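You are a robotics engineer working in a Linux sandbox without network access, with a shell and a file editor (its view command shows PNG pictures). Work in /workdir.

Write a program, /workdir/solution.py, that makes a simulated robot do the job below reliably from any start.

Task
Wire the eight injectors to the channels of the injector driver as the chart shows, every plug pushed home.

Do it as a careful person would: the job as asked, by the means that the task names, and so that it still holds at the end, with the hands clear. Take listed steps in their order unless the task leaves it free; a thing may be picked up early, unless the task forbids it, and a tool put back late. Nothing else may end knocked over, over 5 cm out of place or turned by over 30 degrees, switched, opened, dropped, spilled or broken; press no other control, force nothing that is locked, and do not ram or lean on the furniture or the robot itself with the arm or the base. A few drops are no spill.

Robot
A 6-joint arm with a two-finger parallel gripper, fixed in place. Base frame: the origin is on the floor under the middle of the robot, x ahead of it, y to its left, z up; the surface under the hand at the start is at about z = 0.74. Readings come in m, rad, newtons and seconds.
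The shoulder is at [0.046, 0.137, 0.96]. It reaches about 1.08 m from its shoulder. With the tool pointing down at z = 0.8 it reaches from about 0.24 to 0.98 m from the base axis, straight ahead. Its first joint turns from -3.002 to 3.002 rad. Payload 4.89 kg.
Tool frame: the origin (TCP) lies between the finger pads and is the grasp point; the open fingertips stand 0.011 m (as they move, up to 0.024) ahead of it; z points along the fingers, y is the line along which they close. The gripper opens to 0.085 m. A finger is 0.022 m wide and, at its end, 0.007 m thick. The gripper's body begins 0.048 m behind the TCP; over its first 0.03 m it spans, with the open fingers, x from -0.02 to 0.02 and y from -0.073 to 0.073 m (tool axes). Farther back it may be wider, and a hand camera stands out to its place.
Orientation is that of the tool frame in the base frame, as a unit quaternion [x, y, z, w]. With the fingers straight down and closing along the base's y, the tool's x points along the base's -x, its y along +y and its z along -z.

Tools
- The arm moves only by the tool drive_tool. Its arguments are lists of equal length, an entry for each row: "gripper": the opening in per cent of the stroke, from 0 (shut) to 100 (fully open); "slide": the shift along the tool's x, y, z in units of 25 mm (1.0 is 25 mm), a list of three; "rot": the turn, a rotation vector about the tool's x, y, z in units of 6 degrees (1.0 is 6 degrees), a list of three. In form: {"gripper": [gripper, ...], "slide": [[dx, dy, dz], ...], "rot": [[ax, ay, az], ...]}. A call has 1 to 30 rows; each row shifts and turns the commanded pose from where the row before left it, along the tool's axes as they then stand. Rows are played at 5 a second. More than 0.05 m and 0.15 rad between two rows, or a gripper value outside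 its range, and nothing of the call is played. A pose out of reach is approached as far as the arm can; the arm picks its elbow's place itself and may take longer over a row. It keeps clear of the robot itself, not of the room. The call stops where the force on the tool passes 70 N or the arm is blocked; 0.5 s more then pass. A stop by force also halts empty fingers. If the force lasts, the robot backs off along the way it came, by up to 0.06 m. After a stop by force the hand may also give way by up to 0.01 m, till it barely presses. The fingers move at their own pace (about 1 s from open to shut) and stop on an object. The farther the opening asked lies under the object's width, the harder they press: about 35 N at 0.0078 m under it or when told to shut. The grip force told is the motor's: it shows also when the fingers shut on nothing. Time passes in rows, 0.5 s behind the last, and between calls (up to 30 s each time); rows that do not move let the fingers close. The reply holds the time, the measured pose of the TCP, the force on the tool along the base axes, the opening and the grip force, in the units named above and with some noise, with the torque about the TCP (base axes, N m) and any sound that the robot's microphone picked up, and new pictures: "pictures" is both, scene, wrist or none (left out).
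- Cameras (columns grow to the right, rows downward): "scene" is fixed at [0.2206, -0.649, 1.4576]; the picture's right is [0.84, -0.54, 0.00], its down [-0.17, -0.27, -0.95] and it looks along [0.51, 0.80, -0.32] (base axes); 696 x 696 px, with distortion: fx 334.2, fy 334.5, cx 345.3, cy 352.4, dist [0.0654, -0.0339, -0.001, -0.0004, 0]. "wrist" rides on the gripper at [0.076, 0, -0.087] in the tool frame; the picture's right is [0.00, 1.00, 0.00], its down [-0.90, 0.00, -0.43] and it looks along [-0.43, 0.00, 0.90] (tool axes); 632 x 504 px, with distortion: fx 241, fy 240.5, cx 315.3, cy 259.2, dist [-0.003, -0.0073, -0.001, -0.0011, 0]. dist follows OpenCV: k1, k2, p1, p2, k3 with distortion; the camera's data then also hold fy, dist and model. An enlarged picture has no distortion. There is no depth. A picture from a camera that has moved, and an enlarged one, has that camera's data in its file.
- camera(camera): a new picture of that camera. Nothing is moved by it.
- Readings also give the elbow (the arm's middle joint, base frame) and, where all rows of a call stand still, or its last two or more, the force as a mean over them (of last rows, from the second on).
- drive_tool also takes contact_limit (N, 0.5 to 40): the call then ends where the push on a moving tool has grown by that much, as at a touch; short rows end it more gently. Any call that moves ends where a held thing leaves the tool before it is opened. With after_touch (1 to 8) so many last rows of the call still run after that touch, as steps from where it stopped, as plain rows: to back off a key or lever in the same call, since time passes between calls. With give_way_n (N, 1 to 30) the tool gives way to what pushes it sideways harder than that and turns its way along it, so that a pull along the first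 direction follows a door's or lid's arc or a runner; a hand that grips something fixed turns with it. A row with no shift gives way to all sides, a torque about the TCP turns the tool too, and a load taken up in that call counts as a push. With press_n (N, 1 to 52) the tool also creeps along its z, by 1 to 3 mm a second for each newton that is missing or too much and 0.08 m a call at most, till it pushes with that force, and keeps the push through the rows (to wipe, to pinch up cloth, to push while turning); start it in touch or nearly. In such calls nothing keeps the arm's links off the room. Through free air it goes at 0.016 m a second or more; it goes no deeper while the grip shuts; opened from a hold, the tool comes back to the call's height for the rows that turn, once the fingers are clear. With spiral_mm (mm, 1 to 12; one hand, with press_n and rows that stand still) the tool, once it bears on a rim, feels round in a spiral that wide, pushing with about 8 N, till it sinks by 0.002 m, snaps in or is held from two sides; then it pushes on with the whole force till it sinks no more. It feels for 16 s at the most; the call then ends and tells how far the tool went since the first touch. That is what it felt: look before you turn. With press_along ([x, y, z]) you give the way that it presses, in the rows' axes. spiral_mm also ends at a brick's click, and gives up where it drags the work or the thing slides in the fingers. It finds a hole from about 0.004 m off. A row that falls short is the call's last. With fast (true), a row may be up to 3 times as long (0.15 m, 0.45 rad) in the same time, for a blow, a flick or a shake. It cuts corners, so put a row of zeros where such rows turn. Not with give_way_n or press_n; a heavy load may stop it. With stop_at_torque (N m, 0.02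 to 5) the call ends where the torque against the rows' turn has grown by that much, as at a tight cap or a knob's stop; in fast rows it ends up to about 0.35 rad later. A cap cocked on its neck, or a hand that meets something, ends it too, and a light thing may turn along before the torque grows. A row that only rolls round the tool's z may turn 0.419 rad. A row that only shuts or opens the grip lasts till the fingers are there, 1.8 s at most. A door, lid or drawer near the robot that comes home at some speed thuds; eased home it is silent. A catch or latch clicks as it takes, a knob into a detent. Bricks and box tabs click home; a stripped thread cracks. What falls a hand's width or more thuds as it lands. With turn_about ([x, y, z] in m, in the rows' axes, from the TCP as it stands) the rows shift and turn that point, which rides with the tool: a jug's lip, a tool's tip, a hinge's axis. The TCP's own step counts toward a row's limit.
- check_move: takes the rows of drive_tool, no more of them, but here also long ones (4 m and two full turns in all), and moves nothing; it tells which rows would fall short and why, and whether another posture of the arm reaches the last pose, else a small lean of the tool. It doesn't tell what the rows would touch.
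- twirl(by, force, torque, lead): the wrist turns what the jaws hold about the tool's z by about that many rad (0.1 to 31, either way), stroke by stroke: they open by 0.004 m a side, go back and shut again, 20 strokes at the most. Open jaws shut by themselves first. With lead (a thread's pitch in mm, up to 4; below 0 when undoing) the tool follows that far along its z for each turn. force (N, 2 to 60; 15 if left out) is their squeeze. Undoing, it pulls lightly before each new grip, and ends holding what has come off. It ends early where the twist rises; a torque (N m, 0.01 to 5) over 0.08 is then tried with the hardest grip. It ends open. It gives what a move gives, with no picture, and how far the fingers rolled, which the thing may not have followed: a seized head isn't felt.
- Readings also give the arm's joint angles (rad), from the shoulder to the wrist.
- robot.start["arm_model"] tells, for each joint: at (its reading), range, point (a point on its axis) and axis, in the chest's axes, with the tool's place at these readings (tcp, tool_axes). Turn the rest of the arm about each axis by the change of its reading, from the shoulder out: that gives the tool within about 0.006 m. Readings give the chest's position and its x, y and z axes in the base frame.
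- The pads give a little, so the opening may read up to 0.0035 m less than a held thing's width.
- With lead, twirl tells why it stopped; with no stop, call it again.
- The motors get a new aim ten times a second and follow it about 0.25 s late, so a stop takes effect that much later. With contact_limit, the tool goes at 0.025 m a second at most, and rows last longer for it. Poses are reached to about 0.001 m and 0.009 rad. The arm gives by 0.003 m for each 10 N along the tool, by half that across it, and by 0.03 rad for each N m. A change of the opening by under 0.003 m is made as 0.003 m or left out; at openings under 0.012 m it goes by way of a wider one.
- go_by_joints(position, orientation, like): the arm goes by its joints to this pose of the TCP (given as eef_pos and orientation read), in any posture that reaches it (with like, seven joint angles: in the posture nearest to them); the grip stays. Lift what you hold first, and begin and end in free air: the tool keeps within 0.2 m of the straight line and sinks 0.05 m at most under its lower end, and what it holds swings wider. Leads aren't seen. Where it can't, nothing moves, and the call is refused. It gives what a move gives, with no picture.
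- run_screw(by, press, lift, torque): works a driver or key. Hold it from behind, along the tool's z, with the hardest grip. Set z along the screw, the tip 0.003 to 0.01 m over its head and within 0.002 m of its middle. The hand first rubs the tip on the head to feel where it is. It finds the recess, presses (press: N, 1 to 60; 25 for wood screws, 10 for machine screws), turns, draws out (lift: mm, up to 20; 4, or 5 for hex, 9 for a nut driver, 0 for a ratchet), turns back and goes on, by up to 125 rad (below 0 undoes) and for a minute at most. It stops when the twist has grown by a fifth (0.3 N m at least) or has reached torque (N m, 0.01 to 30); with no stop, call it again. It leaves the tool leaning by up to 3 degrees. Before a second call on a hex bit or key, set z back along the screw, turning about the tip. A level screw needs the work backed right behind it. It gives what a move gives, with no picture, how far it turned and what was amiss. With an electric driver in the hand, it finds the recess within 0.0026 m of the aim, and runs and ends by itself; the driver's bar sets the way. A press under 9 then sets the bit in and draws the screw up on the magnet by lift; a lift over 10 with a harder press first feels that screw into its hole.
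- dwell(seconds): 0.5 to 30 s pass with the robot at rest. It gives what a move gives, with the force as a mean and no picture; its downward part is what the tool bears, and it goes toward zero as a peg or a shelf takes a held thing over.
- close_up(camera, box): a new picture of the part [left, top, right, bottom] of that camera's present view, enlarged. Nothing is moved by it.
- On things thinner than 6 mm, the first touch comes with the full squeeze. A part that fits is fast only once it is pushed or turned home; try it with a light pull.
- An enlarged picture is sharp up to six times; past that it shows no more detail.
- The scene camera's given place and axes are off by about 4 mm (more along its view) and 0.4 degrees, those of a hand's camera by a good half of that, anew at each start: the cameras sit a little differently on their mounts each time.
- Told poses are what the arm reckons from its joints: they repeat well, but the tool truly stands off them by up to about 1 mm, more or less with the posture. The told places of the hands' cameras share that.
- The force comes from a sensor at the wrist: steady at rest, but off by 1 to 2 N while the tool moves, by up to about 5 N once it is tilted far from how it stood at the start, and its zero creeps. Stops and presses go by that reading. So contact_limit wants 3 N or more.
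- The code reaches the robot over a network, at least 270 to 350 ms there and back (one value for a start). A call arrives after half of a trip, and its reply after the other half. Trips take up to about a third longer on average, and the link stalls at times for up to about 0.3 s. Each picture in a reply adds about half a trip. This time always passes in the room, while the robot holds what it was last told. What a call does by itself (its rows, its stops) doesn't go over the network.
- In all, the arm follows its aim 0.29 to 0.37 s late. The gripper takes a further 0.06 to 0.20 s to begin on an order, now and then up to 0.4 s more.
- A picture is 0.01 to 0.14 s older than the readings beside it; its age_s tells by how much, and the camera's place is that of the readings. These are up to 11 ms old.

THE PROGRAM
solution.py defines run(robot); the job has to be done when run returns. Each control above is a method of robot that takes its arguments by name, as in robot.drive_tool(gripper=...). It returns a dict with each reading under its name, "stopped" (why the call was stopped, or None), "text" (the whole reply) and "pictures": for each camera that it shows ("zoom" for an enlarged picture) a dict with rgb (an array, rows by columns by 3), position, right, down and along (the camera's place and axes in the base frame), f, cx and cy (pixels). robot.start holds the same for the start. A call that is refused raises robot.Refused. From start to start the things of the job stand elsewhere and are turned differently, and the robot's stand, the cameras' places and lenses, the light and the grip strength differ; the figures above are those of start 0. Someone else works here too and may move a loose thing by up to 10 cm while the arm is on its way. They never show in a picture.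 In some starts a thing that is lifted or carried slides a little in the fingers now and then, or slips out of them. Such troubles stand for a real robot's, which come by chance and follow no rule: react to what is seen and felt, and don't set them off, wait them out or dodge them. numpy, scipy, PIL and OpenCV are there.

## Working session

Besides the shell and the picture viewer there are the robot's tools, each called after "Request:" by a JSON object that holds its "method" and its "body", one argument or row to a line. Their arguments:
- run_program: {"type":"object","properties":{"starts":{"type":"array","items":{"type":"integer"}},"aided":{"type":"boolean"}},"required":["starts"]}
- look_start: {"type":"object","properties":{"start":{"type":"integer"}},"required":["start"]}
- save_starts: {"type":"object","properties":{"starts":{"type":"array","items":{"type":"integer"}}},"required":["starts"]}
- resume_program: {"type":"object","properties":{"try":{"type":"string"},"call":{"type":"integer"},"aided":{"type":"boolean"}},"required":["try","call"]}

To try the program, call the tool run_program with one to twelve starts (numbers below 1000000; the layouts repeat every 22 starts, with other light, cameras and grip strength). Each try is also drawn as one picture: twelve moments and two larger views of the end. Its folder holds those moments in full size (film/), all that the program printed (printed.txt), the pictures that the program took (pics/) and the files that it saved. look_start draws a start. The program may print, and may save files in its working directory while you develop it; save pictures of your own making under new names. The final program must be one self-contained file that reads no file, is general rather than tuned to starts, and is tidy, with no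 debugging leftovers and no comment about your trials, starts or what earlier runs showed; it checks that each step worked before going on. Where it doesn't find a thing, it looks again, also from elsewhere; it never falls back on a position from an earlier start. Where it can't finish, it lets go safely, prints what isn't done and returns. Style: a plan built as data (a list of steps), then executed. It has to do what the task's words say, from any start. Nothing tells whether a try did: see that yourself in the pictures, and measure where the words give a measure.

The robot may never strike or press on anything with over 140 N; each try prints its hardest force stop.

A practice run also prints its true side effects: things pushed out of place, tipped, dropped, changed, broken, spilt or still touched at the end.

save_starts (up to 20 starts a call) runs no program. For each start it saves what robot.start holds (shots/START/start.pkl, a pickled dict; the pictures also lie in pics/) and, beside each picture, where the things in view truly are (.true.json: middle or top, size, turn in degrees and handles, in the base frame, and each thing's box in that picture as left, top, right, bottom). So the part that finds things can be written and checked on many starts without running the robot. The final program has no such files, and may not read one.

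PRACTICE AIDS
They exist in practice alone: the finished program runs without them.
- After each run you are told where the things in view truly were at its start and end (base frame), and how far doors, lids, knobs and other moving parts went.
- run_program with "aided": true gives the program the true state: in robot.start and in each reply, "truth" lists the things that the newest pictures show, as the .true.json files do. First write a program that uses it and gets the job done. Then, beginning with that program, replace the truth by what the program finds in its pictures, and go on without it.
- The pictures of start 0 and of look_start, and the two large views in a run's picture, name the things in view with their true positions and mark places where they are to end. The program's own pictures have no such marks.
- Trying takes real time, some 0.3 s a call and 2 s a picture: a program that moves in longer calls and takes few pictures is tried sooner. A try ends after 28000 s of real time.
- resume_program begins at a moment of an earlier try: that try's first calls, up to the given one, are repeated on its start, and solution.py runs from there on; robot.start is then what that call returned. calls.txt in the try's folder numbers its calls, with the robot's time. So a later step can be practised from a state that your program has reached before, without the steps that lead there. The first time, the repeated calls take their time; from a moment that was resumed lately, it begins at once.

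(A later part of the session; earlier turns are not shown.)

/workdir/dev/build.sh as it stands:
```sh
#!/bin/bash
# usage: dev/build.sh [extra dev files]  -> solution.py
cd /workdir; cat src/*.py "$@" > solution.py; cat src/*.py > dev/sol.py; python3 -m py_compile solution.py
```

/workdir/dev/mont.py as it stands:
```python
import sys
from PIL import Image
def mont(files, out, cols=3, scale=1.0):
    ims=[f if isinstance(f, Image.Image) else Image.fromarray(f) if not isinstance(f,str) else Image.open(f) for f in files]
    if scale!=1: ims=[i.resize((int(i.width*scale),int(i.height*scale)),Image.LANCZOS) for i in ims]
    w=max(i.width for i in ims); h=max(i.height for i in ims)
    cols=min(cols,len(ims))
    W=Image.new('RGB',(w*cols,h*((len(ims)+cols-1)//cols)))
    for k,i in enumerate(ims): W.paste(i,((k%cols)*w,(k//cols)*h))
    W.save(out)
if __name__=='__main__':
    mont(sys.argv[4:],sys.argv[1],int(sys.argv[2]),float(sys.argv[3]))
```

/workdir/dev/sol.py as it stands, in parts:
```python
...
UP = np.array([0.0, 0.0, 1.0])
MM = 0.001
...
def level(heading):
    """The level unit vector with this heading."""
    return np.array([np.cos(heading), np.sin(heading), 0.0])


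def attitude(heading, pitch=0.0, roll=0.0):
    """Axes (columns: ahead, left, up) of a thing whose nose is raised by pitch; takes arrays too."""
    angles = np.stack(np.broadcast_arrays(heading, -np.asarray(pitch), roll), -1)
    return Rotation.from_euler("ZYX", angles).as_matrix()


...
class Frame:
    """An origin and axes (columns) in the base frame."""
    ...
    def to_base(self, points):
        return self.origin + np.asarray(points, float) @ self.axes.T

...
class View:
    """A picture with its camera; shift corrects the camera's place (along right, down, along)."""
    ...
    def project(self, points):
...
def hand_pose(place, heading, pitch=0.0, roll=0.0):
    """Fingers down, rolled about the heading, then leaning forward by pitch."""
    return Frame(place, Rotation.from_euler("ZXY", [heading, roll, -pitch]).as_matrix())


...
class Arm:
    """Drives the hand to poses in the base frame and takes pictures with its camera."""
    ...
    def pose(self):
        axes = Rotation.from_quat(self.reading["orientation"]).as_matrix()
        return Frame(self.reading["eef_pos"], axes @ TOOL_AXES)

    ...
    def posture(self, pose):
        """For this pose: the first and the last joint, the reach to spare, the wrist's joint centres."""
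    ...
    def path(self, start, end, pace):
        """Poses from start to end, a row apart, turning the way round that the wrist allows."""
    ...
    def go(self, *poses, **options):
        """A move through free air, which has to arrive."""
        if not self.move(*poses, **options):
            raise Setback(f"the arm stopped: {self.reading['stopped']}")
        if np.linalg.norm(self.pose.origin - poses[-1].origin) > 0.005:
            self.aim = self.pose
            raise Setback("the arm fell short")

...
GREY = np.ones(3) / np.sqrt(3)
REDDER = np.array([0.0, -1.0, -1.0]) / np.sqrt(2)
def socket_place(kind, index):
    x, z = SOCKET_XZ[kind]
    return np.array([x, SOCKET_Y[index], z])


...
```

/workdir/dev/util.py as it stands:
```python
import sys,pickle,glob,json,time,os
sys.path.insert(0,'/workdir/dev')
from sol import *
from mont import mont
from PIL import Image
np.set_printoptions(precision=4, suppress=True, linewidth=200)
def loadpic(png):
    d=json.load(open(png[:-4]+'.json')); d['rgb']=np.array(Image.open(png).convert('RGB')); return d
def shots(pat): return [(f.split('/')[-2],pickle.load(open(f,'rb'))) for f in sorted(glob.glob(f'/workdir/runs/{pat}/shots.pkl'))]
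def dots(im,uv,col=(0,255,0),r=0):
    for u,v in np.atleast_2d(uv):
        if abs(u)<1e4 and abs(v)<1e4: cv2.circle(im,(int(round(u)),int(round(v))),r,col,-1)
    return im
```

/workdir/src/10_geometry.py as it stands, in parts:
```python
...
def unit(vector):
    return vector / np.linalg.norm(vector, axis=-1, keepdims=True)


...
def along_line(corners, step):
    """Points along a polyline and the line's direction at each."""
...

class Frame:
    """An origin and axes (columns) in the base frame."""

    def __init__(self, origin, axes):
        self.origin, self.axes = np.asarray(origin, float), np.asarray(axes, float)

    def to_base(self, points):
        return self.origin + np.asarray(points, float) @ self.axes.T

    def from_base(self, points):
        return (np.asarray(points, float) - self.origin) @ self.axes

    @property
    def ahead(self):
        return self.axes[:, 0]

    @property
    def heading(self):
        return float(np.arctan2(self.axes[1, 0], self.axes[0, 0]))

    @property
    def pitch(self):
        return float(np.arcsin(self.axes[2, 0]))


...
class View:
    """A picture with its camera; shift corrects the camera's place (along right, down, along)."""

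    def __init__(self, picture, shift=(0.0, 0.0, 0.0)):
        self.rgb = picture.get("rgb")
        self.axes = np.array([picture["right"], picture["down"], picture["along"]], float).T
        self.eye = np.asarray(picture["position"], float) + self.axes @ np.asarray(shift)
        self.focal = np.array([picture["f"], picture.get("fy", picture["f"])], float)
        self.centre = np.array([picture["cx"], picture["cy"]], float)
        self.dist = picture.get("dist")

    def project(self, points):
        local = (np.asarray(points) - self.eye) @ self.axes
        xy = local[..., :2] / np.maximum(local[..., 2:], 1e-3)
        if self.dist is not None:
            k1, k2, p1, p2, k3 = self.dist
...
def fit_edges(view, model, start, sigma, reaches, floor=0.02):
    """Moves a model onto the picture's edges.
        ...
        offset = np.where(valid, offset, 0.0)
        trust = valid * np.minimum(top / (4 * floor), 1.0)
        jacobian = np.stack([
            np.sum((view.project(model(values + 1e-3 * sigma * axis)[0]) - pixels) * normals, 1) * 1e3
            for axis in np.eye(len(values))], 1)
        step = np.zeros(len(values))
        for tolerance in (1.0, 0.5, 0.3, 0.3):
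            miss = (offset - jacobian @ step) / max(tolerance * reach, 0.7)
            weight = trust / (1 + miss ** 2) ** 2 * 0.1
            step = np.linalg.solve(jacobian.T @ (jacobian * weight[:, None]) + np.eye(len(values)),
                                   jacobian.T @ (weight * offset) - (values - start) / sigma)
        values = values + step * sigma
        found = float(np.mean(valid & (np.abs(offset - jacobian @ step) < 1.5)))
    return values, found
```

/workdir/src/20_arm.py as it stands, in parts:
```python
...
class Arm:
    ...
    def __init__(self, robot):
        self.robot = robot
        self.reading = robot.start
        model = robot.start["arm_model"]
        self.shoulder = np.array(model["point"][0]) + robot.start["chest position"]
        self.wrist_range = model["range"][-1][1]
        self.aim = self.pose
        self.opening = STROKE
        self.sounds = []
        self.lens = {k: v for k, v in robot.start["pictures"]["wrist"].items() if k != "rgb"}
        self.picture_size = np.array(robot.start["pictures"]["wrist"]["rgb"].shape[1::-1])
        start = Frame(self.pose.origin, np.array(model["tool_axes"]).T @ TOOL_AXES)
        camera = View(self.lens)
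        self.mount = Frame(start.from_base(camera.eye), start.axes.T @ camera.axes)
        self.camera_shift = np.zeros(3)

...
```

```bash
cd /workdir && cat runs/009_start9/calls.txt | cut -c1-1500; cat runs/009_start9/printed.txt; ls runs/009_start9; cat runs/009_start3/calls.txt | cut -c1-400
```

```text
1 1.5 s drive_tool
Traceback (most recent call last):
  File "solution.py", line 387, in run
    arm.go(hand_pose(0.45*level(az) + 1.26*UP, az, deg(10)), rest=1, pictures='wrist')
    ~~~~~~^^^^^^^^^^^^^^^^^^^^^^^^^^^^^^^^^^^^^^^^^^^^^^^^^^^^^^^^^^^^^^^^^^^^^^^^^^^^
  File "solution.py", line 300, in go
    raise Setback("the arm fell short")
<run_path>.Setback: the arm fell short
calls.txt
film
film.png
pics
printed.txt
solution.py
1 2.3 s drive_tool
2 5.4 s drive_tool
3 5.8 s close_up
4 8.2 s drive_tool
5 8.6 s close_up
6 10.4 s drive_tool
7 10.8 s close_up
8 13.0 s drive_tool
9 13.4 s close_up
10 14.0 s close_up
11 17.2 s drive_tool
12 17.6 s close_up
13 21.3 s drive_tool
14 21.6 s close_up
```

View /workdir/start0/pics/000_scene.png

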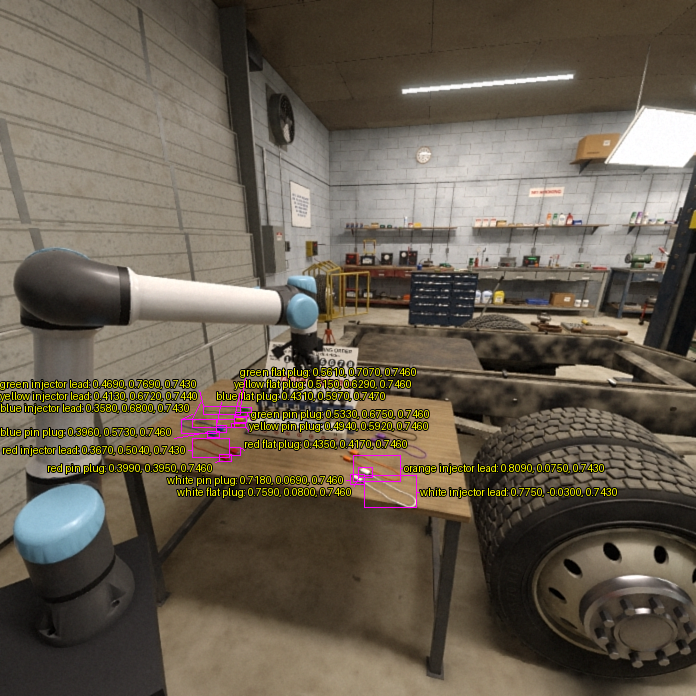

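```bash
cd /workdir && python3 - <<'E'
import sys; sys.path.insert(0,'dev')
from util import *
class R: pass
for k in range(22):
    r=R(); r.start=pickle.load(open(f'shots/{k}/start.pkl','rb'))
    a=Arm(r); p=a.pose
    b,t,re,_=a.posture(p)
    print(k,p.origin,round(np.degrees(p.heading),1),np.array(r.start['joint angles']),round(b,3),round(t,3),round(re,3), a.shoulder)
print(r.start['arm_model']['range'])
print(r.start['text'])
E
ls runs/009_start9/pics; cat runs/009_start9/pics/*.json | head -40
```

```text
0 [0.6115 0.189  1.0644] 0.0 [0.098 0.194 0.    1.559 1.752 1.571 0.098] 0.098 0.098 0.236 [0.06 0.   0.96]
1 [0.4546 0.323  1.0896] 0.1 [0.421 0.009 0.    1.698 1.707 1.571 0.419] 0.42 0.418 0.277 [0.0601 0.0001 0.9601]
2 [0.49   0.3446 1.0296] 0.1 [0.433 0.136 0.    1.717 1.857 1.578 0.431] 0.433 0.431 0.283 [0.0599 0.     0.9599]
3 [0.5528 0.091  1.0291] 0.0 [-0.087  0.017  0.     1.848  1.868  1.573 -0.087] -0.087 -0.087 0.324 [0.06   0.0001 0.96  ]
4 [ 0.5665 -0.084   1.1055] 0.0 [-0.428  0.012  0.     1.655  1.667  1.571 -0.428] -0.428 -0.428 0.263 [0.0601 0.     0.96  ]
5 [0.137  0.4907 1.0547] 0.0 [ 1.141 -0.009  0.     1.806  1.798  1.571  1.141] 1.142 1.142 0.311 [0.06   0.0001 0.9599]
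6 [0.5168 0.2172 1.0131] 0.0 [0.176 0.042 0.    1.866 1.908 1.571 0.175] 0.176 0.176 0.33 [ 0.0599 -0.0001  0.9601]
7 [0.4374 0.4466 1.0688] 0.0 [0.637 0.195 0.    1.545 1.74  1.571 0.639] 0.638 0.638 0.231 [0.0601 0.     0.96  ]
8 [ 0.5598 -0.0253  1.037 ] 0.0 [-0.321  0.012  0.     1.833  1.845  1.571 -0.321] -0.322 -0.322 0.319 [0.0599 0.     0.96  ]
9 [0.1854 0.4054 1.063 ] 0.0 [ 0.949 -0.195  0.     1.951  1.754  1.571  0.949] 0.95 0.95 0.358 [0.06   0.     0.9599]
10 [ 0.6211 -0.0558  1.0251] 0.0 [-0.339  0.169  0.     1.689  1.859  1.571 -0.339] -0.339 -0.339 0.274 [0.0601 0.0001 0.96  ]
11 [ 0.4787 -0.0607  1.0036] 0.0 [-0.466 -0.159  0.     2.079  1.92   1.571 -0.466] -0.466 -0.466 0.402 [ 0.0601 -0.0001  0.96  ]
12 [0.3397 0.2706 1.0401] 0.0 [ 0.417 -0.278  0.     2.072  1.791  1.571  0.417] 0.417 0.417 0.399 [0.06   0.0001 0.9601]
13 [0.539  0.0294 1.0779] 0.0 [-0.222 -0.063  0.     1.798  1.737  1.571 -0.223] -0.222 -0.222 0.308 [0.0601 0.     0.9601]
14 [0.5423 0.1411 1.0242] 0.0 [0.014 0.024 0.    1.854 1.878 1.569 0.014] 0.014 0.014 0.326 [0.0599 0.     0.9601]
15 [0.2057 0.4196 1.0677] 0.0 [ 0.93  -0.147  0.     1.899  1.752  1.571  0.93 ] 0.93 0.93 0.341 [0.0601 0.0001 0.96  ]
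16 [0.5631 0.1756 1.0505] 0.0 [0.082 0.082 0.    1.724 1.806 1.571 0.082] 0.082 0.082 0.285 [ 0.06   -0.0002  0.96  ]
17 [0.5307 0.1805 1.0943] 0.0 [ 0.098 -0.007  0.     1.703  1.696  1.571  0.098] 0.097 0.097 0.278 [0.0599 0.     0.9599]
18 [0.232  0.3648 1.1076] 0.0 [ 0.791 -0.264  0.     1.888  1.623  1.571  0.791] 0.792 0.792 0.337 [0.0601 0.     0.9601]
19 [0.2016 0.4771 1.1099] 0.1 [ 1.011 -0.026  0.     1.682  1.656  1.573  1.009] 1.011 1.009 0.272 [ 0.0601 -0.0001  0.9599]
20 [0.4804 0.3728 1.0372] 0.0 [0.485 0.159 0.    1.672 1.829 1.571 0.485] 0.484 0.484 0.269 [0.0599 0.0002 0.9602]
21 [0.3168 0.4957 1.0138] 0.0 [0.85  0.164 0.    1.726 1.892 1.571 0.85 ] 0.85 0.85 0.285 [0.06   0.     0.9601]
[[-2.96706, 2.96706], [-1.65806, 1.95477], [0.0, 0.0], [0.03491, 2.86234], [-1.15192, 4.76475], [-2.96706, 2.96706], [-3.05433, 3.05433]]
t: 0.0
eef_pos: [0.3168, 0.4957, 1.0138]
orientation: [0.0, 1.0, 0.0, 0.0]
force: [0.0, 0.0, 0.0]
ft_torque: [0.0, 0.0, 0.0]
width: 0.0851
grip_force: 0.1
joint angles: [0.85, 0.164, 0.0, 1.726, 1.892, 1.571, 0.85]
elbow: [0.1009, 0.0571, 1.379]
chest position: [-0.0, 0.0, 0.9601]
chest axes: [[1.0, 0.0, 0.0], [0.0, 1.0, 0.0], [0.0, 0.0, 1.0]]
000_scene.json
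000_scene.png
000_wrist.json
000_wrist.png
001_wrist.json
001_wrist.png
{"position": [0.0505, -0.499, 1.2974], "right": [0.8725, -0.4887, 0.0], "down": [-0.2391, -0.4269, -0.8721], "along": [0.4262, 0.7609, -0.4893], "f": 335.7, "cx": 345.3, "cy": 352.4, "fy": 336.0, "dist": [0.0654, -0.0339, -0.001, -0.0004, 0], "model": "radial", "age_s": 0.062}{"position": [0.1095, 0.4043, 1.1496], "right": [-0.0013, 1.0, -0.0004], "down": [0.9021, 0.0014, 0.4314], "along": [0.4314, 0.0002, -0.9021], "f": 241.0, "cx": 315.3, "cy": 259.2, "fy": 240.5, "dist": [-0.003, -0.0073, -0.001, -0.0011, 0], "model": "radial", "age_s": 0.042}{"position": [0.1657, 0.3361, 1.1974], "right": [-0.1033, 0.9947, 0.002], "down": [0.8769, 0.0901, 0.4722], "along": [0.4695, 0.0505, -0.8815], "f": 241.0, "cx": 315.3, "cy": 259.2, "fy": 240.5, "dist": [-0.003, -0.0073, -0.001, -0.0011, 0], "model": "radial", "age_s": 0.024}
```

```bash
cd /workdir && cat > dev/t9.py <<'E'


def run(robot):
    arm = Arm(robot); deg = np.radians
    az = np.clip(np.arctan2(*arm.pose.origin[1::-1]), -0.4, 0.4)
    orig = robot.drive_tool
    def dt(**k):
        try:
            print('CHECK', robot.check_move(gripper=k['gripper'], slide=k['slide'], rot=k['rot'])['text'])
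        except Exception as e: print(e)
        print(k)
        r = orig(**k); print(r['stopped'], r['text']); return r
    class P:
        def __getattr__(s, n): return dt if n == 'drive_tool' else getattr(robot, n)
    arm.robot = P()
    for i in range(3):
        try:
            arm.go(hand_pose(0.45*level(az) + 1.26*UP, az, deg(10)), rest=1); break
        except Setback as e: print(e)
E
dev/build.sh dev/t9.py
```

```text
(no output)
```

Request:
{"method": "run_program", "body": {
  "starts": [9]
}}

```text
start 9: the program ran to its end; ended at 5 s after 6 calls; force stops 0; side effects: none; picture: runs/010_start9/film.png
truly, at the start (base frame, m): red injector lead middle [0.428, 0.502, 0.743]; red pin plug middle [0.477, 0.4, 0.746], turned -144.0 degrees; red flat plug middle [0.509, 0.427, 0.746], turned -144.0 degrees; blue injector lead middle [0.45, 0.568, 0.743]; blue pin plug middle [0.514, 0.475, 0.746], turned -135.0 degrees; blue flat plug middle [0.542, 0.506, 0.746], turned -135.0 degrees; yellow injector lead middle [0.492, 0.63, 0.743]; yellow pin plug middle [0.563, 0.541, 0.746], turned -130.0 degrees; yellow flat plug middle [0.588, 0.575, 0.746], turned -130.0 degrees; green injector lead middle [0.541, 0.691, 0.743]; green pin plug middle [0.612, 0.602, 0.746], turned -131.0 degrees; green flat plug middle [0.637, 0.636, 0.746], turned -131.0 degrees; white injector lead middle [0.837, -0.026, 0.743]; white pin plug middle [0.787, 0.076, 0.746], turned 15.0 degrees; white flat plug middle [0.828, 0.084, 0.746], turned 15.0 degrees; orange injector lead middle [0.975, 0.021, 0.743]
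truly, at the end (base frame, m): red injector lead middle [0.428, 0.502, 0.743]; red pin plug middle [0.477, 0.4, 0.746], turned -144.0 degrees; red flat plug middle [0.509, 0.427, 0.746], turned -144.0 degrees; blue injector lead middle [0.45, 0.568, 0.743]; blue pin plug middle [0.514, 0.475, 0.746], turned -135.0 degrees; blue flat plug middle [0.542, 0.506, 0.746], turned -135.0 degrees; yellow injector lead middle [0.492, 0.63, 0.743]; yellow pin plug middle [0.563, 0.541, 0.746], turned -130.0 degrees; yellow flat plug middle [0.588, 0.575, 0.746], turned -130.0 degrees; green injector lead middle [0.541, 0.691, 0.743]; green pin plug middle [0.612, 0.602, 0.746], turned -131.0 degrees; green flat plug middle [0.637, 0.636, 0.746], turned -131.0 degrees; white injector lead middle [0.837, -0.026, 0.743]; white pin plug middle [0.787, 0.076, 0.746], turned 15.0 degrees; white flat plug middle [0.828, 0.084, 0.746], turned 15.0 degrees; orange injector lead middle [0.975, 0.021, 0.743]
, -0.46810157431971944], [-0.06078058362535874, -0.20683548614786387, -0.46689254801790714], [-0.0709016411937112, -0.20712603708061392, -0.46546329744629794], [0.0, 0.0, 0.0]]}
None t: 3.4
eef_pos: [0.2457, 0.3449, 1.1146]
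orientation: [-0.052, 0.998, 0.002, 0.023]
force: [0.3, -0.1, -0.3]
ft_torque: [-0.01, 0.04, 0.0]
width: 0.0853
grip_force: 0.1
joint angles: [0.745, -0.312, 0.0, 1.913, 1.639, 1.597, 0.642]
elbow: [-0.0411, -0.0831, 1.364]
out of reach, approached as far as the arm can: row 1 (row 1: the arm would meet the robot's body; short by 0.047 m and 0.052 rad)
joints allow a turn about the tool's z of: [2.269, -3.665]
chest position: [0.0, -0.0, 0.9599]
chest axes: [[1.0, 0.0, 0.0], [0.0, 1.0, 0.0], [0.0, 0.0, 1.0]]
the arm fell short
CHECK would fall short: row 1, 2, 3, 4, 5, 6 (row 1: the arm would meet the robot's body; short by 0.047 m and 0.052 rad; another posture of the arm reaches the last pose)
{'gripper': [99.99999999999999, 99.99999999999999, 99.99999999999999, 99.99999999999999, 99.99999999999999, 99.99999999999999, 99.99999999999999], 'slide': [[-1.0452558397715839, -1.240372916478578, -0.9240656074263454], [-1.0024797156599876, -1.2884844662210404, -0.9054414334100997], [-0.9571374511828027, -1.3334607666272291, -0.8892425275185664], [-0.9094750845681615, -1.3751931065591085, -0.8756032089710677], [-0.8597486052700072, -1.4135806613889215, -0.8646409884003505], [-0.8082226958474549, -1.4485307381377077, -0.8564559322730453], [0.0, 0.0, 0.0]], 'rot': [[-0.024217373576721796, -0.20356742842527753, -0.4702500671017244], [-0.03427172061595624, -0.20369308582593423, -0.46962455671090747], [-0.04431038591157663, -0.20381874327275865, -0.46878406705785386], [-0.05432877265102997, -0.20394440075680184, -0.4677289828901346], [-0.06432229330831116, -0.2040700582691143, -0.4664597872509943], [-0.07428637174594177, -0.2041957158007465, -0.4649770612580371], [0.0, 0.0, 0.0]]}
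None t: 5.0
eef_pos: [0.2457, 0.3449, 1.1147]
orientation: [-0.052, 0.998, 0.002, 0.023]
force: [0.0, -0.6, -0.3]
ft_torque: [0.06, 0.0, 0.01]
width: 0.0853
grip_force: 0.0
joint angles: [0.745, -0.312, 0.0, 1.913, 1.639, 1.597, 0.642]
elbow: [-0.0411, -0.0831, 1.364]
out of reach, approached as far as the arm can: row 1 (row 1: the arm would meet the robot's body; short by 0.047 m and 0.052 rad)
joints allow a turn about the tool's z of: [2.269, -3.665]
chest position: [0.0, -0.0, 0.9599]
chest axes: [[1.0, 0.0, 0.0], [0.0, 1.0, 0.0], [0.0, 0.0, 1.0]]
the arm fell short
```

```bash
cd /workdir
python3 - <<'E'
import sys; sys.path.insert(0,'dev')
from util import *
S=shots('009*')
ims=[]
for n,s in S[:4]:
    ims.append(s['left']['rgb']); 
print([ (n,s['left']['rgb'].shape, round(s['left']['f'])) for n,s in S])
mont([S[0][1]['left']['rgb'],S[1][1]['right']['rgb'],S[2][1]['left']['rgb'],S[3][1]['right']['rgb']],'pics/a.png',2,1.0)
E
```

```text
[('009_start10', (504, 632, 3), 353), ('009_start13', (504, 632, 3), 354), ('009_start3', (504, 632, 3), 355), ('009_start4', (504, 632, 3), 351), ('009_start7', (504, 632, 3), 353)]
```

View /workdir/pics/a.png

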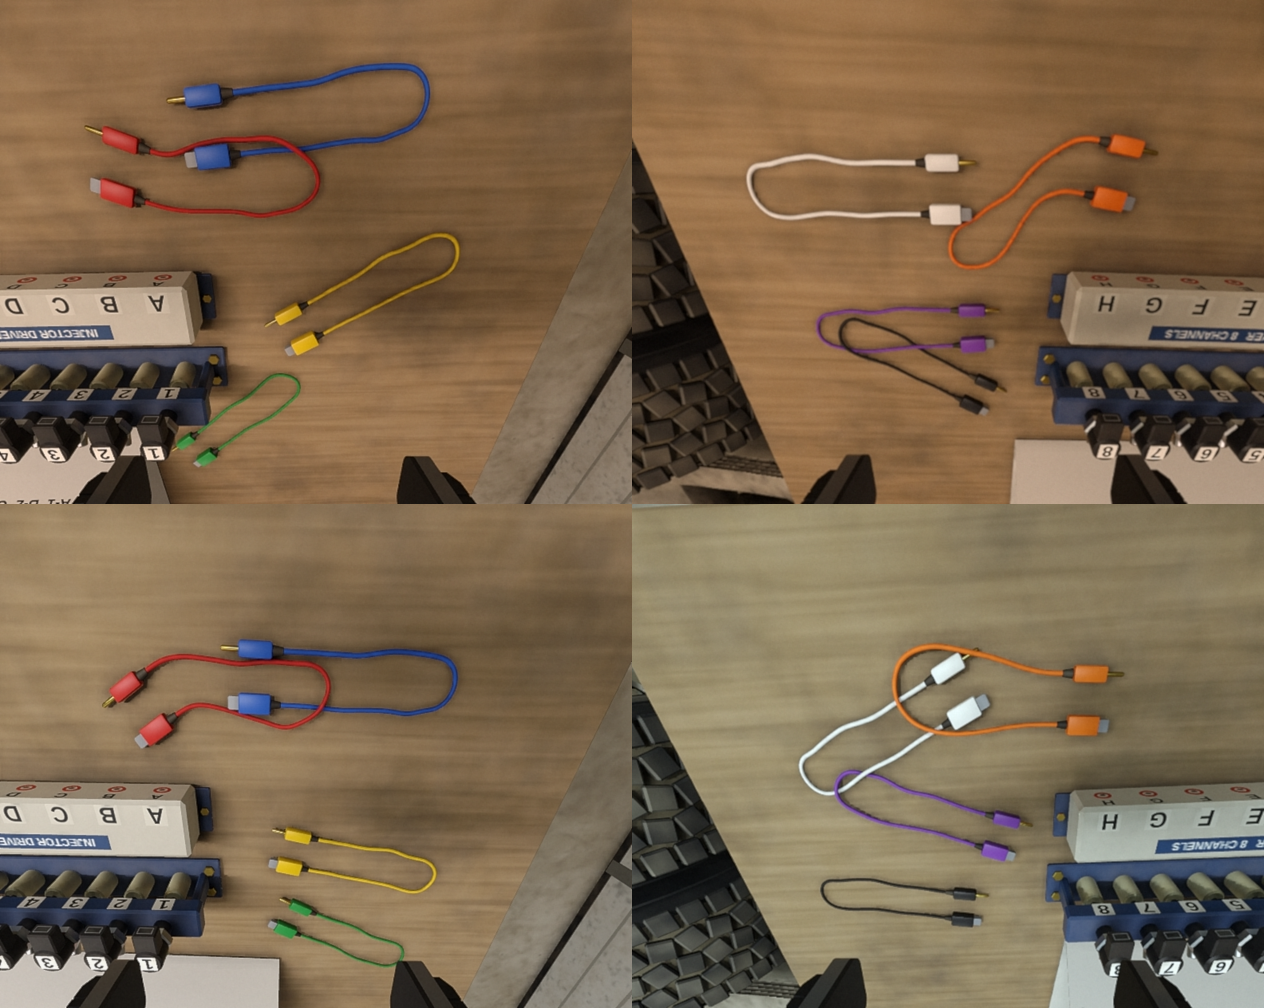

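```bash
cd /workdir && python3 - <<'E'
import sys; sys.path.insert(0,'dev')
from util import *
S=shots('009*')
s=S[3][1]
v=View(s['fingers']); pose=Frame(*s['fingers_pose']); im=v.rgb.copy()
w=s['width']/2
for sg in (1,-1):
    P=[[x,sg*(w+t),z] for x in (-.011,.011) for t in (0,.007) for z in (-.011,)]
    dots(im,v.project(pose.to_base(P)),(0,255,0),1)
    P=[[-.011,sg*w,z] for z in (0,.01,.02)]
    dots(im,v.project(pose.to_base(P)),(255,0,0),1)
print(v.focal,s['width'], v.project(pose.to_base([[-.011,w,-.011],[.011,w,-.011]])))
g=(255*(im/255.)**0.6).astype(np.uint8)
a=cv2.resize(g[130:400,0:170],None,fx=2,fy=2,interpolation=cv2.INTER_CUBIC)
b=cv2.resize(g[130:400,462:632],None,fx=2,fy=2,interpolation=cv2.INTER_CUBIC)
r=cv2.resize(s['rings']['rgb'][200:300,0:170],None,fx=3,fy=3,interpolation=cv2.INTER_CUBIC)
i=cv2.resize(s['inj']['rgb'][200:280,0:170],None,fx=3,fy=3,interpolation=cv2.INTER_CUBIC)
out=np.hstack([a,b,np.vstack([r,i])])
Image.fromarray(out).save('pics/a.png')
E
```

```text
[623. 623.] 0.0852 [[546.4133 158.5337]
 [528.8626 250.2803]]
```

View /workdir/pics/a.png

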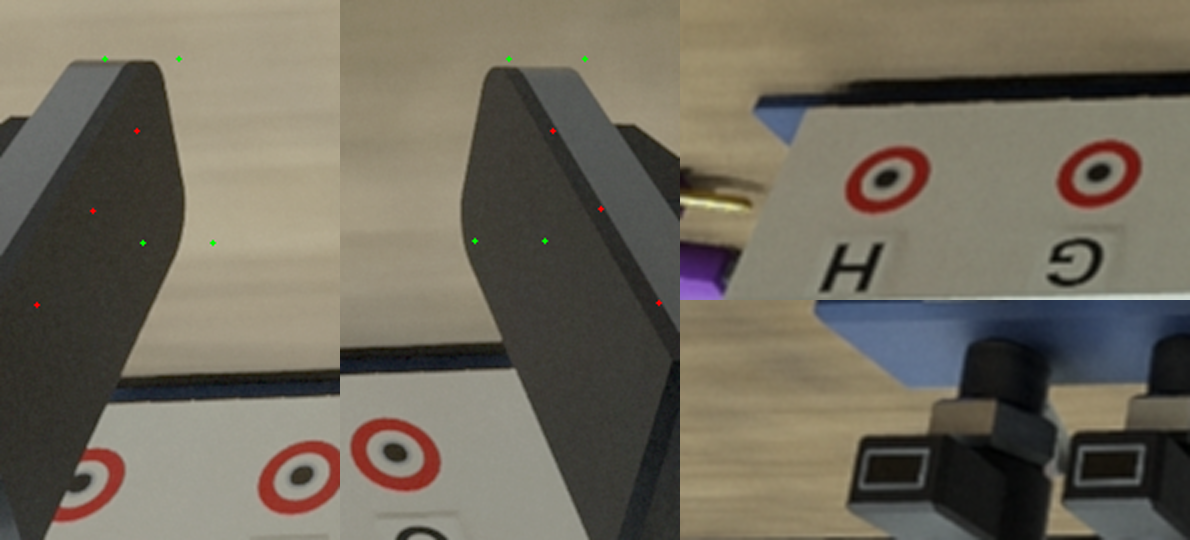

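```bash
cd /workdir && python3 - <<'E'
import re
s=open('src/10_geometry.py').read()
s=s.replace('''    """A picture with its camera; shift corrects the camera's place (along right, down, along)."""

    def __init__(self, picture, shift=(0.0, 0.0, 0.0)):
        self.rgb = picture.get("rgb")
        self.axes = np.array([picture["right"], picture["down"], picture["along"]], float).T
        self.eye = np.asarray(picture["position"], float) + self.axes @ np.asarray(shift)
''','''    """A picture with its camera, corrected by offset: a shift and a turn in the camera's axes."""

    def __init__(self, picture, offset=np.zeros(6)):
        self.rgb = picture.get("rgb")
        told = np.array([picture["right"], picture["down"], picture["along"]], float).T
        self.eye = np.asarray(picture["position"], float) + told @ offset[:3]
        self.axes = told @ Rotation.from_rotvec(offset[3:]).as_matrix()
''')
s=s.replace('''class Frame:''','''def arc(centre, first, second, angles):
    """Points of the circle with these two radius vectors, and its direction at each."""
    cos, sin = np.cos(angles)[:, None], np.sin(angles)[:, None]
    return centre + cos * first + sin * second, unit(cos * second - sin * first)


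def stacked(parts):
    """Joins a list of (points, directions, ...) tuples, column by column."""
    return tuple(np.vstack(column) for column in zip(*parts))


class Frame:''')
open('src/10_geometry.py','w').write(s)
s=open('src/20_arm.py').read()
s=s.replace('self.camera_shift = np.zeros(3)','self.camera_offset = np.zeros(6)').replace('camera_shift','camera_offset')
open('src/20_arm.py','w').write(s)
E
dev/build.sh; cat > dev/t_fing.py <<'E'
from util import *
S=shots('009*')
def outline(width, r=0.005, tip=0.011, thick=0.007, half=0.011):
    parts=[]
    for side in (1,-1):
        y0,y1=side*width/2, side*(width/2+thick)
        parts+= [along_line([[half,y0,0.015],[half,y0,r-tip]],0.001),
                 arc(np.array([half-r,y0,r-tip]),np.array([r,0,0]),np.array([0,0,-r]),np.radians(np.arange(5,90,10))),
                 along_line([[half-r,y0,-tip],[r-half,y0,-tip]],0.001),
                 along_line([[r-half-0.83*r,y0+side*.001,r-tip-0.56*r],[r-half-0.83*r,y1-side*.001,r-tip-0.56*r]],0.0005),
                 along_line([[-half,y1,r-tip],[-half,y1,0.015]],0.001)]
    return stacked(parts)
ims=[]
for free in (1,0):
  for n,s in S:
    v=View(s['fingers']); pose=Frame(*s['fingers_pose'])
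    def model(q):
        P,D=outline(s['width'],*q[6:])
        turn=v.axes@Rotation.from_rotvec(q[3:6]).as_matrix()@v.axes.T
        return v.eye+(pose.to_base(P)-v.eye-v.axes@q[:3])@turn, D@pose.axes.T@turn, np.zeros((len(P),3))
    N=len(outline(s['width'])[0])
    def model2(q):
        return model(np.r_[q[:6],0.005,0.011,0.007,0.011]) 
    # fixed point count: perturb by scaling
    def modelf(q):
        P0,D=outline(s['width']); P=P0.copy()
        for k,nm in enumerate(['r','tip','thick','half']):
            base=dict(r=0.005,tip=0.011,thick=0.007,half=0.011); base[nm]+=1e-6
            P=P+(outline(s['width'],**base)[0]-P0)*q[6+k]/1e-6
        turn=v.axes@Rotation.from_rotvec(q[3:6]).as_matrix()@v.axes.T
        return v.eye+(pose.to_base(P)-v.eye-v.axes@q[:3])@turn, D@pose.axes.T@turn, np.zeros((len(P),3))
    t=time.time()
    e=1e-3 if free else 1e-6
    q,f=fit_edges(v,modelf,np.zeros(10),[.003]*3+[.004]*3+[e,1e-6,e,e],[25,15,8,4,2,2])
    print(n,(q[:3]*1e3).round(2),np.degrees(q[3:6]).round(2),(q[6:]*1e3).round(2),round(f,2),round(time.time()-t,2))
    if free:
        g=(255*(v.rgb/255.)**0.6).astype(np.uint8); g=cv2.resize(g,None,fx=2,fy=2); dots(g,v.project(modelf(q)[0])*2+.5); ims.append(g[260:760,40:280]); 
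mont(ims,'pics/a.png',5,1)
print(S[0][1]['fingers']['cx'],S[0][1]['fingers']['cy'])
E
cd dev && python3 t_fing.py
```

```text
009_start10 [0.61 0.17 1.57] [ 0.01 -0.02 -0.13] [-0.06 -0.   -0.34 -0.15] 0.9 0.09
009_start13 [ 0.36  0.2  -5.27] [-0.02  0.02  0.04] [ 0.23  0.    0.8  -0.02] 0.8 0.09
009_start3 [2.13 0.48 0.29] [ 0.   -0.03 -0.19] [-0.04 -0.   -0.35 -0.16] 0.92 0.08
009_start4 [2.14 1.42 0.46] [-0.01 -0.03 -0.14] [-0.01  0.   -0.24 -0.26] 0.86 0.08
009_start7 [-0.21  1.67  2.63] [-0.01 -0.01 -0.03] [-0.08 -0.   -0.41 -0.17] 0.88 0.08
009_start10 [0.63 0.21 1.68] [ 0.01 -0.02 -0.1 ] [ 0. -0.  0. -0.] 0.77 0.08
009_start13 [ 0.37  0.12 -5.2 ] [-0.01  0.02  0.03] [ 0.  0. -0. -0.] 0.79 0.08
009_start3 [2.14 0.54 0.4 ] [-0.01 -0.03 -0.16] [ 0. -0. -0. -0.] 0.77 0.08
009_start4 [2.11 1.62 0.6 ] [-0.02 -0.03 -0.18] [-0.  0. -0.  0.] 0.71 0.08
009_start7 [-0.2   1.68  2.75] [-0.   -0.01 -0.02] [ 0. -0.  0. -0.] 0.79 0.08Traceback (most recent call last):
  File "/workdir/dev/t_fing.py", line 38, in <module>
    mont(ims,'pics/a.png',5,1)
    ~~~~^^^^^^^^^^^^^^^^^^^^^^
  File "/workdir/dev/mont.py", line 10, in mont
    W.save(out)
    ~~~~~~^^^^^
    fp = builtins.open(filename, "w+b")
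FileNotFoundError: [Errno 2] No such file or directory: 'pics/a.png'
```

```bash
cd /workdir && sed -i 's/weight = trust \/ (1 + miss \*\* 2) \*\* 2 \* 0.1/weight = trust \/ (1 + miss ** 2) ** 2 * 2 \/ reach ** 2/' src/10_geometry.py && dev/build.sh && sed -i 's/\[25,15,8,4,2,2\]/[25,15,8,4,2,1.5]/' dev/t_fing.py && PYTHONPATH=dev python3 dev/t_fing.py
```

```text
Traceback (most recent call last):
  File "/workdir/dev/t_fing.py", line 1, in <module>
    from util import *
  File "/workdir/dev/util.py", line 3, in <module>
    from sol import *
  File "/workdir/dev/sol.py", line 6, in <module>
    import cv2
ModuleNotFoundError: No module named 'cv2'
```

View /workdir/pics/a.png

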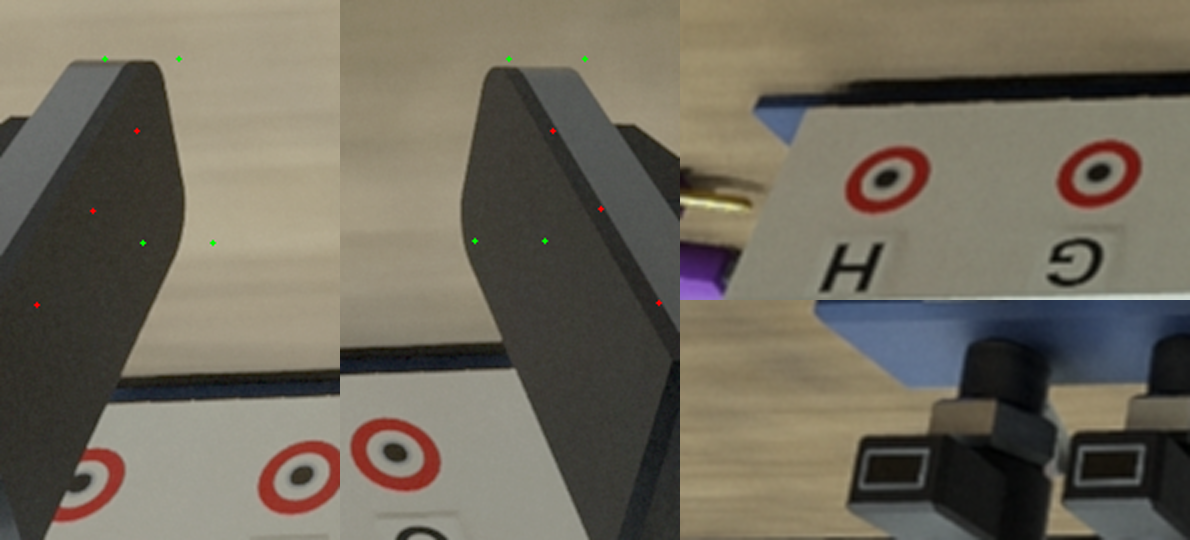

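```bash
cd /workdir && python3 dev/t_fing.py
```

```text
009_start10 [0.45 0.28 1.56] [ 0.06  0.02 -0.21] [-0.09 -0.   -0.4  -0.13] 0.9 0.09
009_start13 [ 0.2   0.26 -5.42] [0.02 0.09 0.05] [ 0.14  0.   -0.46 -0.11] 0.99 0.08
009_start3 [2.05 0.63 0.29] [ 0.06 -0.03 -0.29] [ 0.01  0.   -0.43 -0.1 ] 0.92 0.08
009_start4 [1.86 1.58 0.55] [ 0.01  0.   -0.4 ] [-0.08  0.   -0.43 -0.13] 0.91 0.08
009_start7 [-0.28  1.75  2.66] [ 0.02  0.01 -0.05] [ 0.01 -0.   -0.49 -0.13] 0.88 0.08
009_start10 [0.56 0.26 1.66] [ 0.06 -0.02 -0.19] [ 0. -0.  0. -0.] 0.78 0.08
009_start13 [ 0.37  0.21 -5.29] [0.03 0.02 0.05] [ 0.  0.  0. -0.] 0.79 0.08
009_start3 [2.13 0.6  0.4 ] [ 0.06 -0.06 -0.29] [ 0. -0.  0. -0.] 0.78 0.08
009_start4 [1.91 1.59 0.64] [ 0.01 -0.01 -0.37] [ 0.  0.  0. -0.] 0.76 0.08
009_start7 [-0.19  1.79  2.75] [ 0.04 -0.02 -0.02] [ 0. -0.  0. -0.] 0.79 0.08
314.5 70.4
```

```bash
cd /workdir && cat >> src/20_arm.py <<'E'
def finger_outline(width):
    """The edges of the two open fingertips that the hand camera sees, in the hand's frame."""
    half, tip, thick, corner = 0.0109, -0.011, 0.0066, 0.005
    parts = []
    for side in (1, -1):
        inner, outer = side * width / 2, side * (width / 2 + thick)
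        brow = corner * np.array([0.17, 0, 0.44]) + [-half, 0, tip]
        parts += [along_line([[half, inner, 0.015], [half, inner, tip + corner]], MM),
                  arc([half - corner, inner, tip + corner], [corner, 0, 0], [0, 0, -corner], np.arange(0.1, 1.5, 0.17)),
                  along_line([[half - corner, inner, tip], [corner - half, inner, tip]], MM),
                  along_line([brow + [0, inner + side * MM, 0], brow + [0, outer - side * MM, 0]], 0.5 * MM),
                  along_line([[-half, outer, tip + corner], [-half, outer, 0.015]], MM)]
    return stacked(parts)


def camera_offset(view, hand, width):
    """How the camera truly sits on its mount, from the open fingertips, and the share of them found."""
    points, directions = finger_outline(width)
    points, directions = hand.to_base(points) - view.eye, directions @ hand.axes.T

    def model(offset):
        turn = view.axes @ Rotation.from_rotvec(offset[3:]).as_matrix() @ view.axes.T
        return view.eye + (points - view.axes @ offset[:3]) @ turn, directions @ turn, np.zeros_like(points)

    return fit_edges(view, model, np.zeros(6), [0.003] * 3 + [0.004] * 3, (30, 20, 15, 8, 4, 2, 1.5))


E
dev/build.sh; cat > dev/t_rig.py <<'E'
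from util import *
S=shots('009*')
def ring(radii):
    ang=np.arange(0,2*np.pi,np.pi/12); parts=[]
    for r,ch in zip(radii,(REDDER,-REDDER)):
        P,D=arc([0,0,0],[0,r,0],[0,0,r],ang); parts.append((P,D,np.tile(ch,(len(P),1))))
    return stacked(parts)
def rect(w,h):
    P,D=along_line([[0,w,-h],[0,w,h],[0,-w,h],[0,-w,-h],[0,w,-h]],0.001); return P,D
ims=[]
for n,s in S:
    off,f=camera_offset(View(s['fingers']),Frame(*s['fingers_pose']),s['width'])
    rig=Frame(*s['rig']); v=View(s['rings'],off)
    for sg in (1,-1):
        def model(q):
            F=Frame(rig.to_base([q[0],q[1],q[3]]),attitude(rig.heading+q[2],0,q[6]))
            P,D,C=ring(q[4:6]); 
            return stacked([(F.to_base(P+socket_place('pin',i)),D@F.axes.T,sg*C) for i in range(8)])
        q,f2=fit_edges(v,model,[0,0,0,0,.0053,.0082,0],[.01,.01,.06,.002,.0005,.0005,.005],[20,15,10,6,4,2,1.5])
        print(n,sg,(off[:3]*1e3).round(1),round(f,2),'|',(q[[0,1,3,4,5]]*1e3).round(2),np.degrees(q[[2,6]]).round(2),round(f2,2))
        if f2>.8: best=q
    q=best
    rig=Frame(rig.to_base([q[0],q[1],0]),attitude(rig.heading+q[2]))
    v=View(s['inj'],off)
    for sg in (1,-1):
        def model(q):
            F=Frame(rig.to_base([q[0],q[1],q[3]]),attitude(rig.heading+q[2],0,q[8]))
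            parts=[]
            for (w,h),(w0,h0),ch in ((q[4:6],(.00665,.00415),1),(q[6:8],(.0057,.0032),-1)):
                P,D=rect(w0,h0); P=P*[1,w/w0,h/h0]; parts.append((P,D,np.tile(ch*GREY,(len(P),1))))
            P,D,C=stacked(parts)
            return stacked([(F.to_base(P+socket_place('flat',i)),D@F.axes.T,sg*C) for i in range(8)])
        q,f2=fit_edges(v,model,[0,0,0,0,.00665,.00415,.0057,.0032,0],[.003,.003,.01,.003,.0005,.0005,.0005,.0005,.005],[6,4,3,2,1.5])
        print('    inj',sg,(q[[0,1,3,4,5,6,7]]*1e3).round(2),np.degrees(q[[2,8]]).round(2),round(f2,2))
E
python3 dev/t_rig.py
```

```text
009_start10 1 [0.5 0.3 1.6] 0.9 | [ 1.    0.73 -0.41  5.33  8.55] [0.92 0.15] 0.42
009_start10 -1 [0.5 0.3 1.6] 0.9 | [ 0.85 -2.62 -1.14  5.84  8.4 ] [ 1.   -0.02] 1.0
    inj 1 [-1.01 -0.16 -0.95  7.25  4.83  5.61  2.94] [-0.02 -0.01] 1.0
    inj -1 [-1.01 -0.15  1.27  5.62  5.15  7.2   2.62] [-0.01  0.01] 0.86
009_start13 1 [ 0.2  0.2 -5.4] 0.99 | [ 1.96 -2.7  -1.12  5.09  8.49] [-0.43 -0.03] 0.43
009_start13 -1 [ 0.2  0.2 -5.4] 0.99 | [ 2.24  0.96 -1.25  5.97  8.24] [-1.93  0.07] 1.0
    inj 1 [-1.31  0.03 -1.05  7.34  4.99  5.44  2.75] [0.02 0.08] 1.0
    inj -1 [-1.31  0.05  1.23  5.46  4.99  7.31  2.71] [0.03 0.1 ] 0.86
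009_start3 1 [2.1 0.6 0.3] 0.91 | [ 2.11  0.42 -0.38  5.3   8.51] [-1.04  0.11] 0.42
009_start3 -1 [2.1 0.6 0.3] 0.91 | [ 1.98 -3.03 -0.89  5.85  8.41] [-1.01 -0.12] 1.0
    inj 1 [-1.    0.05 -0.74  7.24  4.83  5.62  2.94] [-0.03 -0.1 ] 1.0
    inj -1 [-1.02  0.05 -0.73  5.63  2.95  7.21  4.81] [-0.04 -0.1 ] 1.0
009_start4 1 [1.9 1.5 0.6] 0.9 | [ 2.68  0.81 -0.92  5.21  8.44] [ 3.06 -0.04] 0.42
009_start4 -1 [1.9 1.5 0.6] 0.9 | [ 2.5   4.18 -1.38  5.91  8.33] [3.07 0.03] 1.0
    inj 1 [-1.24  0.18 -1.55  7.3   4.92  5.55  2.89] [-0.06  0.04] 1.0
    inj -1 [-1.22  0.18  0.68  5.56  5.1   7.26  2.68] [-0.04  0.06] 0.86
009_start7 1 [-0.3  1.7  2.7] 0.88 | [ 3.46 -0.49 -0.82  5.16  8.59] [0.06 0.12] 0.41
009_start7 -1 [-0.3  1.7  2.7] 0.88 | [ 3.43 -3.88 -1.36  5.97  8.27] [ 0.09 -0.02] 1.0
    inj 1 [-1.32  0.06 -1.13  7.35  5.    5.49  2.82] [-0.01 -0.01] 1.0
    inj -1 [-1.3   0.06  1.11  5.5   5.04  7.33  2.77] [ 0.01 -0.01] 0.88
```

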